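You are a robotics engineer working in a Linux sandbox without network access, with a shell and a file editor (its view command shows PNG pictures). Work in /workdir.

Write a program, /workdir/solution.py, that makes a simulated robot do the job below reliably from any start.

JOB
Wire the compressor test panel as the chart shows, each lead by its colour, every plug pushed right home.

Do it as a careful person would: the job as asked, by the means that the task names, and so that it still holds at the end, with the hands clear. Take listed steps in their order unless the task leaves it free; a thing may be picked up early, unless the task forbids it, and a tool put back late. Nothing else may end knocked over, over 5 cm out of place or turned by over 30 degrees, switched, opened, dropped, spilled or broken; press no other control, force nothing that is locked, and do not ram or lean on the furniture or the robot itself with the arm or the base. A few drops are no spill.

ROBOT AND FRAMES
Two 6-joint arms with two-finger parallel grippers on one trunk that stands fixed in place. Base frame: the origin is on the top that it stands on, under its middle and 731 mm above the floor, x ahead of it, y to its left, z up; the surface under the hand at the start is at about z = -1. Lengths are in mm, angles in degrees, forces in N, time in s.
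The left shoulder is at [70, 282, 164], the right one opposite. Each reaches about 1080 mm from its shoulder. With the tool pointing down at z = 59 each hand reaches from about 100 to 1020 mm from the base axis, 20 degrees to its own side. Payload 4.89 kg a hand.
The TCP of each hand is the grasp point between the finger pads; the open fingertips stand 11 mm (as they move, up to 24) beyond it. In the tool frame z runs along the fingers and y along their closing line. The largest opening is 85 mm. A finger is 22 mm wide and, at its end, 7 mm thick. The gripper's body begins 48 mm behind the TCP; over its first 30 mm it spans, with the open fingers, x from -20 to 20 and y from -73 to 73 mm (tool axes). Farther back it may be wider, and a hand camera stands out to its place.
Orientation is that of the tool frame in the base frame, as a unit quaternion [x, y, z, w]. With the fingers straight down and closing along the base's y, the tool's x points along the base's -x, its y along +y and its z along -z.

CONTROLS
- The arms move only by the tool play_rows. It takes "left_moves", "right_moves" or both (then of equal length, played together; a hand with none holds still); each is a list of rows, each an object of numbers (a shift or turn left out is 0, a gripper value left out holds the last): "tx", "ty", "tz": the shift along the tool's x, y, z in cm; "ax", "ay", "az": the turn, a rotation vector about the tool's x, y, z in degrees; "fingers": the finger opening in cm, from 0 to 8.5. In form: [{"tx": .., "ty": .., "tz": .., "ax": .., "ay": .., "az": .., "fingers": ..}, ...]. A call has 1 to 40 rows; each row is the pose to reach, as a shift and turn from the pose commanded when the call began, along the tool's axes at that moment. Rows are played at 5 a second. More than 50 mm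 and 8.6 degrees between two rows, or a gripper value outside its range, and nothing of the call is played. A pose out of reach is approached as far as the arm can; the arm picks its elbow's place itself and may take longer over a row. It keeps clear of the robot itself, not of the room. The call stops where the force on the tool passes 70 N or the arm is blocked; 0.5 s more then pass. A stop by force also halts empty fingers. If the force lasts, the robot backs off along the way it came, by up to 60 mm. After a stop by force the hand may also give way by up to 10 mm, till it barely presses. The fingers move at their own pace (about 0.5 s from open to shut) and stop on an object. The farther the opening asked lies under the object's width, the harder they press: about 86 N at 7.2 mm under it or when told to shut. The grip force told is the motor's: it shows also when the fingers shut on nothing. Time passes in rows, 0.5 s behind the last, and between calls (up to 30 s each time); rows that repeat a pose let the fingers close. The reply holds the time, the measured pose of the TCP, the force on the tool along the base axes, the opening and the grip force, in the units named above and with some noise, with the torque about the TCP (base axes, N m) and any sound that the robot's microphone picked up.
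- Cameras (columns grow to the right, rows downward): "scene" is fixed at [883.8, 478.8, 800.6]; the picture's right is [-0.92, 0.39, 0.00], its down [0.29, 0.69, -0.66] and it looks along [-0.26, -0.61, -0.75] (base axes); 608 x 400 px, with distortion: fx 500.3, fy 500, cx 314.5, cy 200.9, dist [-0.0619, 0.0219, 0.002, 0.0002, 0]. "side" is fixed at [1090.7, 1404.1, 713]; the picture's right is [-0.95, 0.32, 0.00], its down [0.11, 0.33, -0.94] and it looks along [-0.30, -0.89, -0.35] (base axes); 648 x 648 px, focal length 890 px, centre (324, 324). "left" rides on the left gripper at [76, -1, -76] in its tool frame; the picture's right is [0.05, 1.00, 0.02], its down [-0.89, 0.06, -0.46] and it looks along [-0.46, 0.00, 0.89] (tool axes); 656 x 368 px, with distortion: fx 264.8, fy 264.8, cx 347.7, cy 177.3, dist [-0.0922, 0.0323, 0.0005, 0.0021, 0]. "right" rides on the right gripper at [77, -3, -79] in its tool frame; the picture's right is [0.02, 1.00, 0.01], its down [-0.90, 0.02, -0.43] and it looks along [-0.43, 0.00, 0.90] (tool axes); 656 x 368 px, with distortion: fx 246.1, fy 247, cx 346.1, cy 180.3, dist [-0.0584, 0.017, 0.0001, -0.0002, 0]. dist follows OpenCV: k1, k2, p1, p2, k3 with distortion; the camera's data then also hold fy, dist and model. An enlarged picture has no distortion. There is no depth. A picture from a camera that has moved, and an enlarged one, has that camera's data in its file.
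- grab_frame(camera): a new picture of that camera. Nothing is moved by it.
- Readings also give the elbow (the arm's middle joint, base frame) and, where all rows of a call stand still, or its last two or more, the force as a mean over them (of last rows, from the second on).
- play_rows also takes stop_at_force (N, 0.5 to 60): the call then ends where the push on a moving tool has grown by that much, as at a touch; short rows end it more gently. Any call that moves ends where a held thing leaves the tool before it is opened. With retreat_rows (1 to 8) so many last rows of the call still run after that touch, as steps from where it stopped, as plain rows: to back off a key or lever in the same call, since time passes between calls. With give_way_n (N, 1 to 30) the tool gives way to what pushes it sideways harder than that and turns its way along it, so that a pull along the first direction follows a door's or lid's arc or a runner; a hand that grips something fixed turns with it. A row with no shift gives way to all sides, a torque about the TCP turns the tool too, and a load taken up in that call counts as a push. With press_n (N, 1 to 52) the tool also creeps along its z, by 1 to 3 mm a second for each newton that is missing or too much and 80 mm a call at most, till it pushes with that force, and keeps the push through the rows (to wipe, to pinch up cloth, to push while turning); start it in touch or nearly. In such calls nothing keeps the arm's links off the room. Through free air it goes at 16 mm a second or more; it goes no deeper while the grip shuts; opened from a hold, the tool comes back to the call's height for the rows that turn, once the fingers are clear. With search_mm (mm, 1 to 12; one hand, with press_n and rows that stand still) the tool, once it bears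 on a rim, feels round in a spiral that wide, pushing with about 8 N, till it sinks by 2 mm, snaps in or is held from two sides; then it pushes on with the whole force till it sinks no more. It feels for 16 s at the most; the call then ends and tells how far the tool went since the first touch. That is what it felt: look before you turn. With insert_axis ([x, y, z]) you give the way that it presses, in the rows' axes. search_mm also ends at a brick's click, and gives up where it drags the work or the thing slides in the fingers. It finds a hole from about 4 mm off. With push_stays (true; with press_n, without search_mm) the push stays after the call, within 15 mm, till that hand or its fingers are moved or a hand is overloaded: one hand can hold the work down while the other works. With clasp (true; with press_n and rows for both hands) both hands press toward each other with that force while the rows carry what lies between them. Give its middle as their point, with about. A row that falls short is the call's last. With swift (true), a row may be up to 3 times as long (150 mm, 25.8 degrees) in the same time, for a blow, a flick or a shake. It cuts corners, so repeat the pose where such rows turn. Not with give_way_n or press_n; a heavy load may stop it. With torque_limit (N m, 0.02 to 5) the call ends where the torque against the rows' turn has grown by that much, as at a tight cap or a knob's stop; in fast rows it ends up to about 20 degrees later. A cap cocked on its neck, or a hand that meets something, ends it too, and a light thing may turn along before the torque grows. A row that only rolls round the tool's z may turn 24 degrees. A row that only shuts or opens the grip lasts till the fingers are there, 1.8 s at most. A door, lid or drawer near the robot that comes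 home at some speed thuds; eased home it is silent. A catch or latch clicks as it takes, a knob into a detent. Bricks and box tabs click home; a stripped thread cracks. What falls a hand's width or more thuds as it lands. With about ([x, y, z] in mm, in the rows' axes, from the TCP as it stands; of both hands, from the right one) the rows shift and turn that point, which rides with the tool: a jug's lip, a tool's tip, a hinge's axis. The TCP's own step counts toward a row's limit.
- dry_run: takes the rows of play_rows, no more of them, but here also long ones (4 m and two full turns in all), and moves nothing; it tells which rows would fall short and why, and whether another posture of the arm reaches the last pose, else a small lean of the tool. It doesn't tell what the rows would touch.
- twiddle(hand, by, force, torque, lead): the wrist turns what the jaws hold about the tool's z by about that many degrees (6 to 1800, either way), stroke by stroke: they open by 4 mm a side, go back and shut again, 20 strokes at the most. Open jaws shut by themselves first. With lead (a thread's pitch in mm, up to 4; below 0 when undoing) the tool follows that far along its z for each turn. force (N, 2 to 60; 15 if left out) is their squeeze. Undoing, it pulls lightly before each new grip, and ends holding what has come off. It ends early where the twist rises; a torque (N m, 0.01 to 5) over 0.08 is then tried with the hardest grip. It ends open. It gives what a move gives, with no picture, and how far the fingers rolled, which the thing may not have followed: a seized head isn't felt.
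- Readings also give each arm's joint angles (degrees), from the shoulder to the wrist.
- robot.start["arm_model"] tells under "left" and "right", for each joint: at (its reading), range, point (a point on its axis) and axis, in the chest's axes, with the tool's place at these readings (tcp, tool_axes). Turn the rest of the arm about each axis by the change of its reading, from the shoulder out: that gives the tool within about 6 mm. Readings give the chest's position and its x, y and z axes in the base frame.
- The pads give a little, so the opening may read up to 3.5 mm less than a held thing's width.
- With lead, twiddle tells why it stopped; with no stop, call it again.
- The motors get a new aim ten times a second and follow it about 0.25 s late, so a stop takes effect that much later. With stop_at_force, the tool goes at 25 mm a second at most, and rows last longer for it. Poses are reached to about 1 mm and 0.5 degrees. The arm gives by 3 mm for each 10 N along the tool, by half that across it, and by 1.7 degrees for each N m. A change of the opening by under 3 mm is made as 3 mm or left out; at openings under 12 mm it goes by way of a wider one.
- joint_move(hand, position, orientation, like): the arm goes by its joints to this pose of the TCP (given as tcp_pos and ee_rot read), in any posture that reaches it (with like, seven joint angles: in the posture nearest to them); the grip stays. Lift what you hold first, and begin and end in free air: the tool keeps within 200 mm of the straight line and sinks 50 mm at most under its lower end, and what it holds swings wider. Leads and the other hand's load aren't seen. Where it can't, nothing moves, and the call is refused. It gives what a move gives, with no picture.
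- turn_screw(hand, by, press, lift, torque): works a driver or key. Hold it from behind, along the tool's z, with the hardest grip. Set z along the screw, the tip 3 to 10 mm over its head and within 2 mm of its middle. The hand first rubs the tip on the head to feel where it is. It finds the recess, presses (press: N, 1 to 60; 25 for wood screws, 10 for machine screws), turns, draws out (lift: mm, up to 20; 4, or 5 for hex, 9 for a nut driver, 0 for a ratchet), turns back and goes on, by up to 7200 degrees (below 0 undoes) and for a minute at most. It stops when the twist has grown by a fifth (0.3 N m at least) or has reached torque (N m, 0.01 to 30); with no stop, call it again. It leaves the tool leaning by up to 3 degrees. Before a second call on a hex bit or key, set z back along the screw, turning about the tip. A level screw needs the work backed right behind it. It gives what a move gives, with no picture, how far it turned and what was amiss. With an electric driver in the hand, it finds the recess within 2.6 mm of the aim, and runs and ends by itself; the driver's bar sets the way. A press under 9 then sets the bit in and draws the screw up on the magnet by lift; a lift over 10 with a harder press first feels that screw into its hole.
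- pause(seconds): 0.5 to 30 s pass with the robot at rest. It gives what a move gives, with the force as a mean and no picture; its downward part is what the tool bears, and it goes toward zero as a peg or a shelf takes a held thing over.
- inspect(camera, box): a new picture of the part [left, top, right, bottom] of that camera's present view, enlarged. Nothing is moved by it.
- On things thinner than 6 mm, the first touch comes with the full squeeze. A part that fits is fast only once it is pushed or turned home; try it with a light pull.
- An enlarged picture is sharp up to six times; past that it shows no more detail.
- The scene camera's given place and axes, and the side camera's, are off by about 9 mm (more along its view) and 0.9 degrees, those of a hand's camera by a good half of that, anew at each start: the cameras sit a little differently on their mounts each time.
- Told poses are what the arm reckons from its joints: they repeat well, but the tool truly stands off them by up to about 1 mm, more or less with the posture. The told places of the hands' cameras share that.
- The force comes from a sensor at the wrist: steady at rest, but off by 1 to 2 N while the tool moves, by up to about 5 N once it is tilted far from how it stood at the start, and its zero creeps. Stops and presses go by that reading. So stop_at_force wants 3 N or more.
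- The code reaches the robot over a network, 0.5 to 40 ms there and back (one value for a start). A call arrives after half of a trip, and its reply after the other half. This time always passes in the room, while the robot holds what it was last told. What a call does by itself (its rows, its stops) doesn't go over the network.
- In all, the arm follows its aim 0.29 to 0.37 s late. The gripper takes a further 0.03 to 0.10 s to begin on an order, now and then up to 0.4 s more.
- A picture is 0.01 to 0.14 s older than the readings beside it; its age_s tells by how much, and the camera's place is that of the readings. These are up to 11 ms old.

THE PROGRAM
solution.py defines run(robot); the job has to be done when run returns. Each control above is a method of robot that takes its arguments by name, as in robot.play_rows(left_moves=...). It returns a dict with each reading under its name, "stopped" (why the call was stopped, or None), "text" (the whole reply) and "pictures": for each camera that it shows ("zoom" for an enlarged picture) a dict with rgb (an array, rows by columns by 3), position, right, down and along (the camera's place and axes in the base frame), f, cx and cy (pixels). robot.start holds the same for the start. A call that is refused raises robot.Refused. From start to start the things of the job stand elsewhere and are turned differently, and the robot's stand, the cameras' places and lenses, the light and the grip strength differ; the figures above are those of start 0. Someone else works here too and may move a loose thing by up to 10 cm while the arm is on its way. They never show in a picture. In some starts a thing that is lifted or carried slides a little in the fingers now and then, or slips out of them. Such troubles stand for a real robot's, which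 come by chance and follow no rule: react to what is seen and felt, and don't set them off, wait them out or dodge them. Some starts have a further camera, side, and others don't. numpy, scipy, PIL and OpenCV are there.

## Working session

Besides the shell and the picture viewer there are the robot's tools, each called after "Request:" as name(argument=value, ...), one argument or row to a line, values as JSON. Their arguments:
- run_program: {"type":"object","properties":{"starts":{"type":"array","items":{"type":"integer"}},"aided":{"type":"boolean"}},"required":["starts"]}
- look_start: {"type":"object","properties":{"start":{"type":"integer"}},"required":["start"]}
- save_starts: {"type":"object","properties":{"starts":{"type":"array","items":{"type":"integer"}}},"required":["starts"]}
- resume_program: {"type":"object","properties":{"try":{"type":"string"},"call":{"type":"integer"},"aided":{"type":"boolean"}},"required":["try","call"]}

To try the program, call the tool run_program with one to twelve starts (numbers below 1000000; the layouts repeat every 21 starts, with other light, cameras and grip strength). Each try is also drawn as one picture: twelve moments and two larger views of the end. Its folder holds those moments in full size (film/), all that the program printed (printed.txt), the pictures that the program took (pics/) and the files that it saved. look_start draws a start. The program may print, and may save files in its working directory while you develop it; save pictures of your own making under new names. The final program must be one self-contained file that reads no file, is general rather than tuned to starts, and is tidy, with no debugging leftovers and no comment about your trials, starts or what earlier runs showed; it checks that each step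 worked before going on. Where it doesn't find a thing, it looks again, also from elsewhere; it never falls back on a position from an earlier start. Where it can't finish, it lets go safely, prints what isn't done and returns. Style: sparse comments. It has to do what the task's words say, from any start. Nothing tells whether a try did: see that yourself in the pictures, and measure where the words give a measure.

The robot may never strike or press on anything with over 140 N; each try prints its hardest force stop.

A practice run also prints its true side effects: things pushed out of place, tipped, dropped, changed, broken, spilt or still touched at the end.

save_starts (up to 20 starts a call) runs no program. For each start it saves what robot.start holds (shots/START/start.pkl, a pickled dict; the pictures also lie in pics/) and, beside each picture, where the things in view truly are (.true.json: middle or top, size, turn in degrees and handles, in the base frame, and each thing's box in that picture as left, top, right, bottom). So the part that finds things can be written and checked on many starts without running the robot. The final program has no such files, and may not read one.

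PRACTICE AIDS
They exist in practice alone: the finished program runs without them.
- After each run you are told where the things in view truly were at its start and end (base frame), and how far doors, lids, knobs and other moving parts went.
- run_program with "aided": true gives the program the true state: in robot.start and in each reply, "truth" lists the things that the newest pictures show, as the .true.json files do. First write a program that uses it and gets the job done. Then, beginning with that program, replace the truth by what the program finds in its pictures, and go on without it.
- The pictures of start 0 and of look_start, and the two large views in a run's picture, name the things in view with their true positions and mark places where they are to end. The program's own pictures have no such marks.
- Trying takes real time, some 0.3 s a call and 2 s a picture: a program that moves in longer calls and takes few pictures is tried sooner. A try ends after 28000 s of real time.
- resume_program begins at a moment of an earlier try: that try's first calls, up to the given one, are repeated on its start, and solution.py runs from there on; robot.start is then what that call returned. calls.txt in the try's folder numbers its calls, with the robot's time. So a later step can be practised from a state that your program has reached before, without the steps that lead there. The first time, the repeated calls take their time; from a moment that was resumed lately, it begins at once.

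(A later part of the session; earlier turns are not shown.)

View /workdir/tmp/end053_0.png

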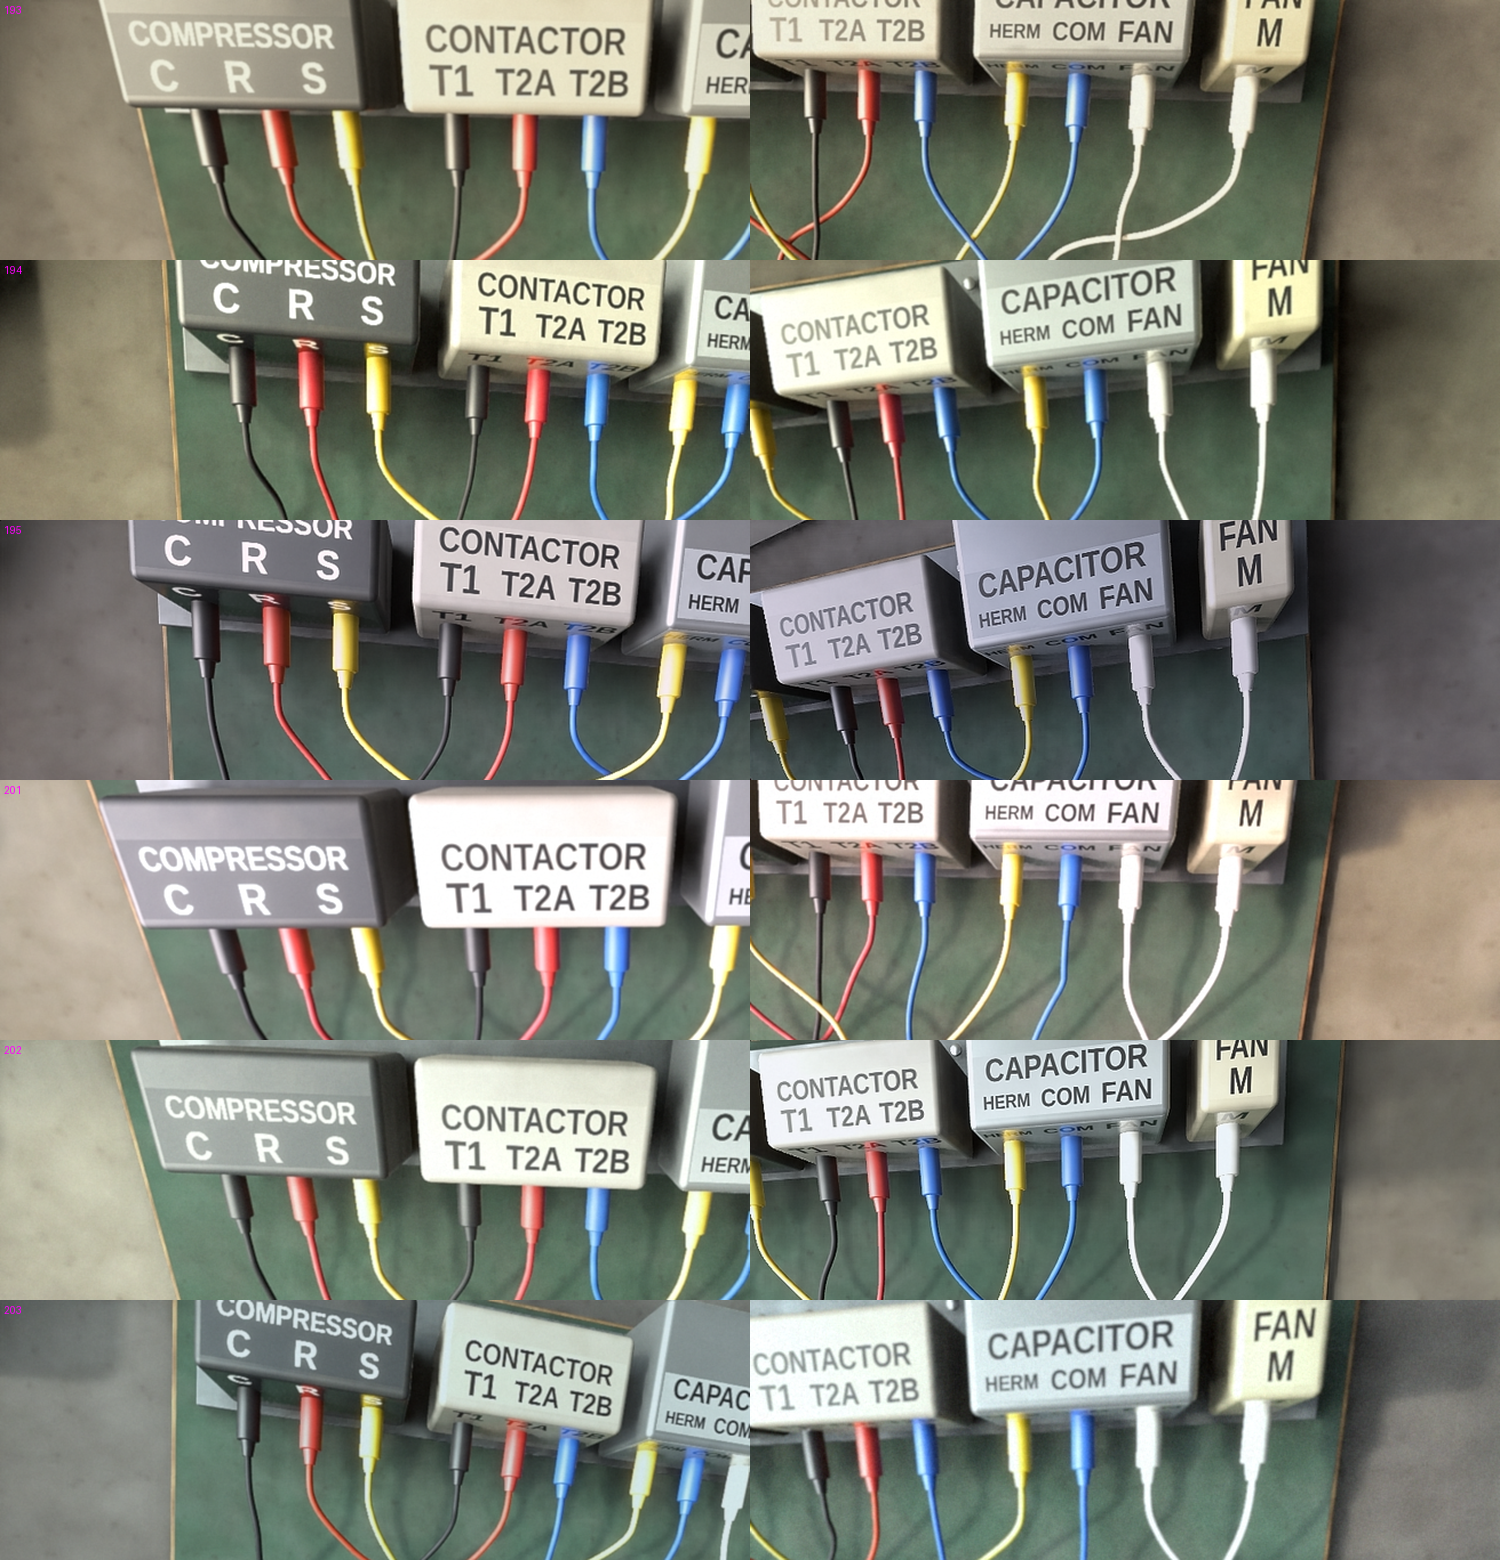

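View /workdir/tmp/end053_1.png

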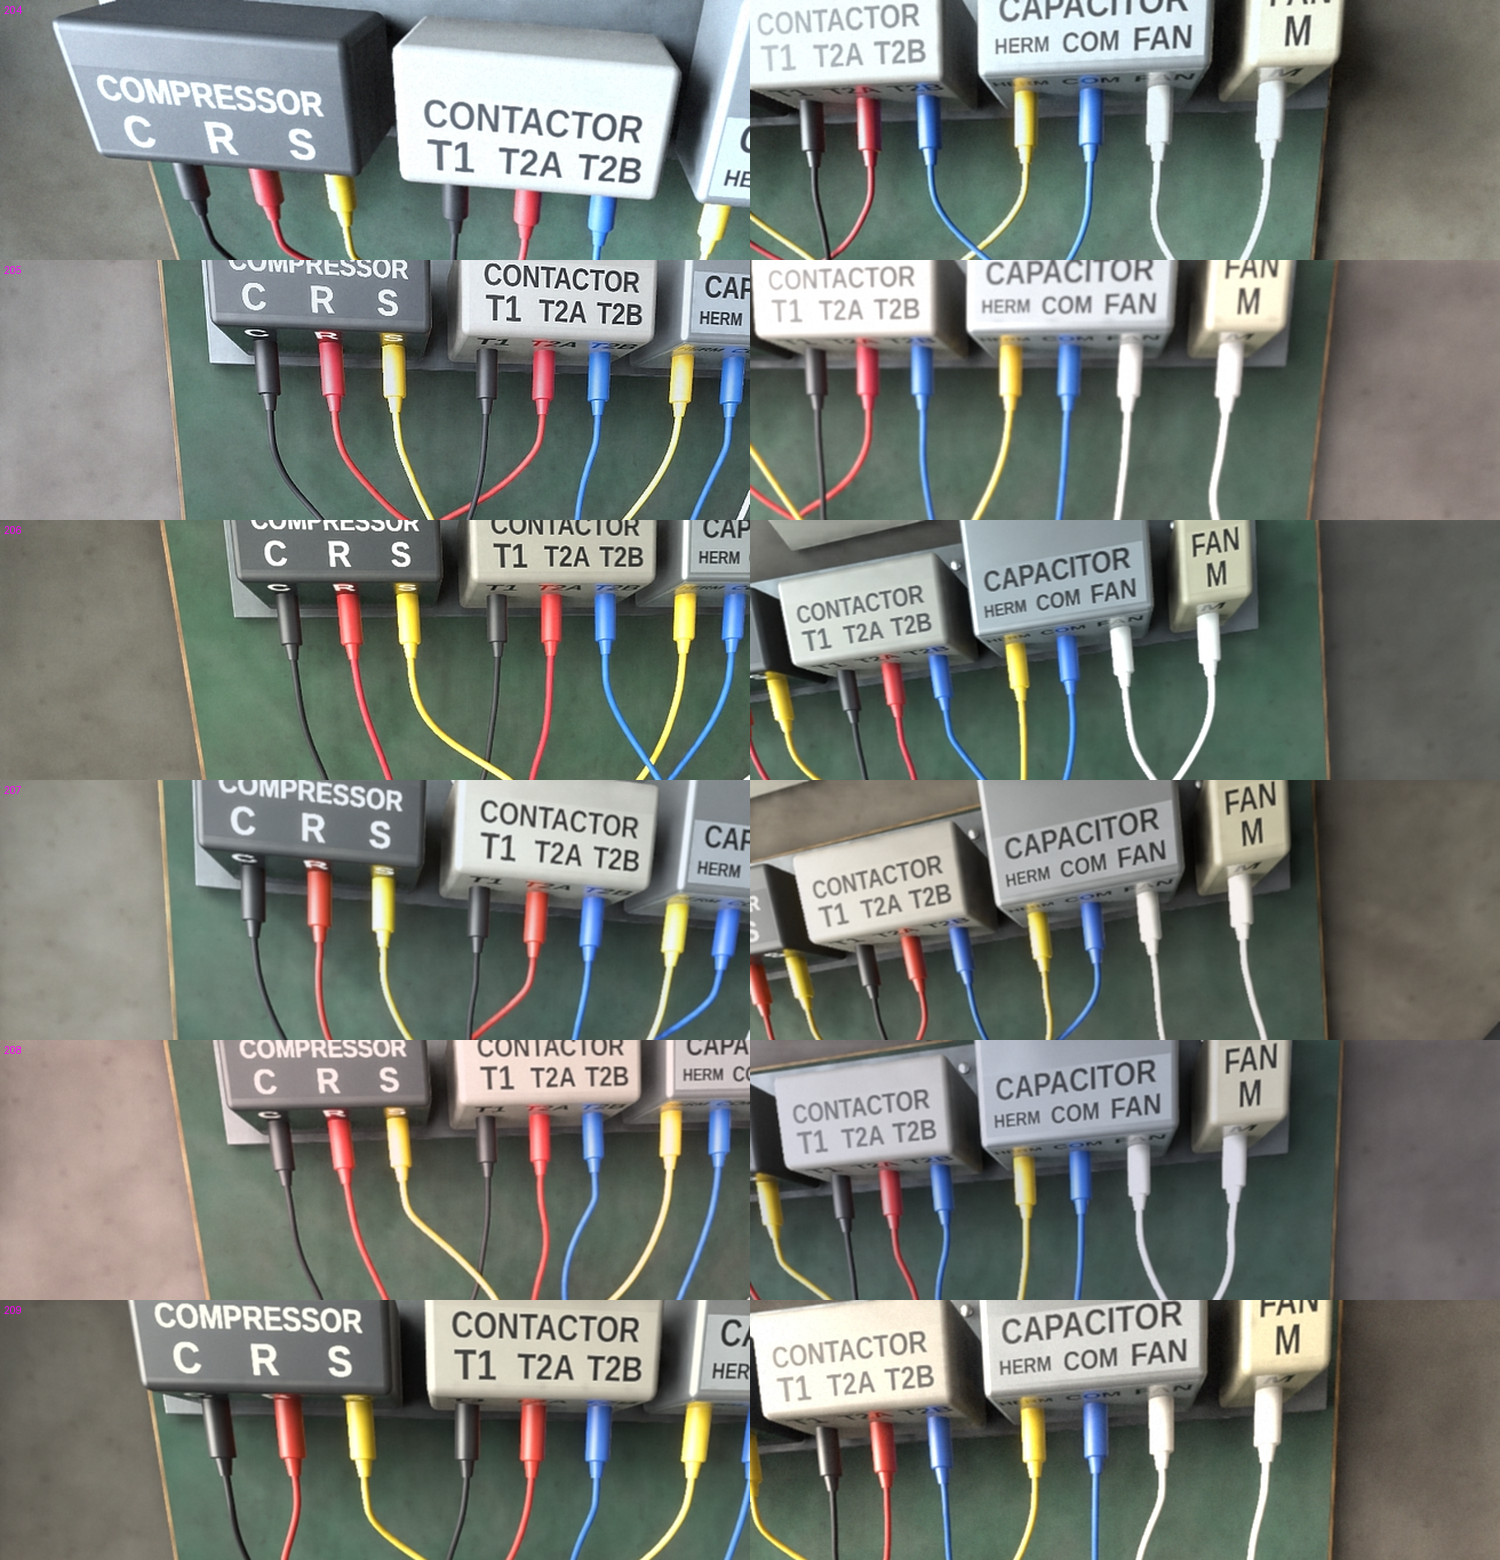

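```bash
cd /workdir && md5sum solution.py tmp/solution_053.py && python3 -c "import ast;ast.parse(open('solution.py').read());print('parses')" && wc -l solution.py && grep -nE "open\(|imwrite|imread|pickle|truth|\.save\(" solution.py; true
```

```text
e3598b053925839af32fed24fed3b629  solution.py
e3598b053925839af32fed24fed3b629  tmp/solution_053.py
parses
2093 solution.py
```

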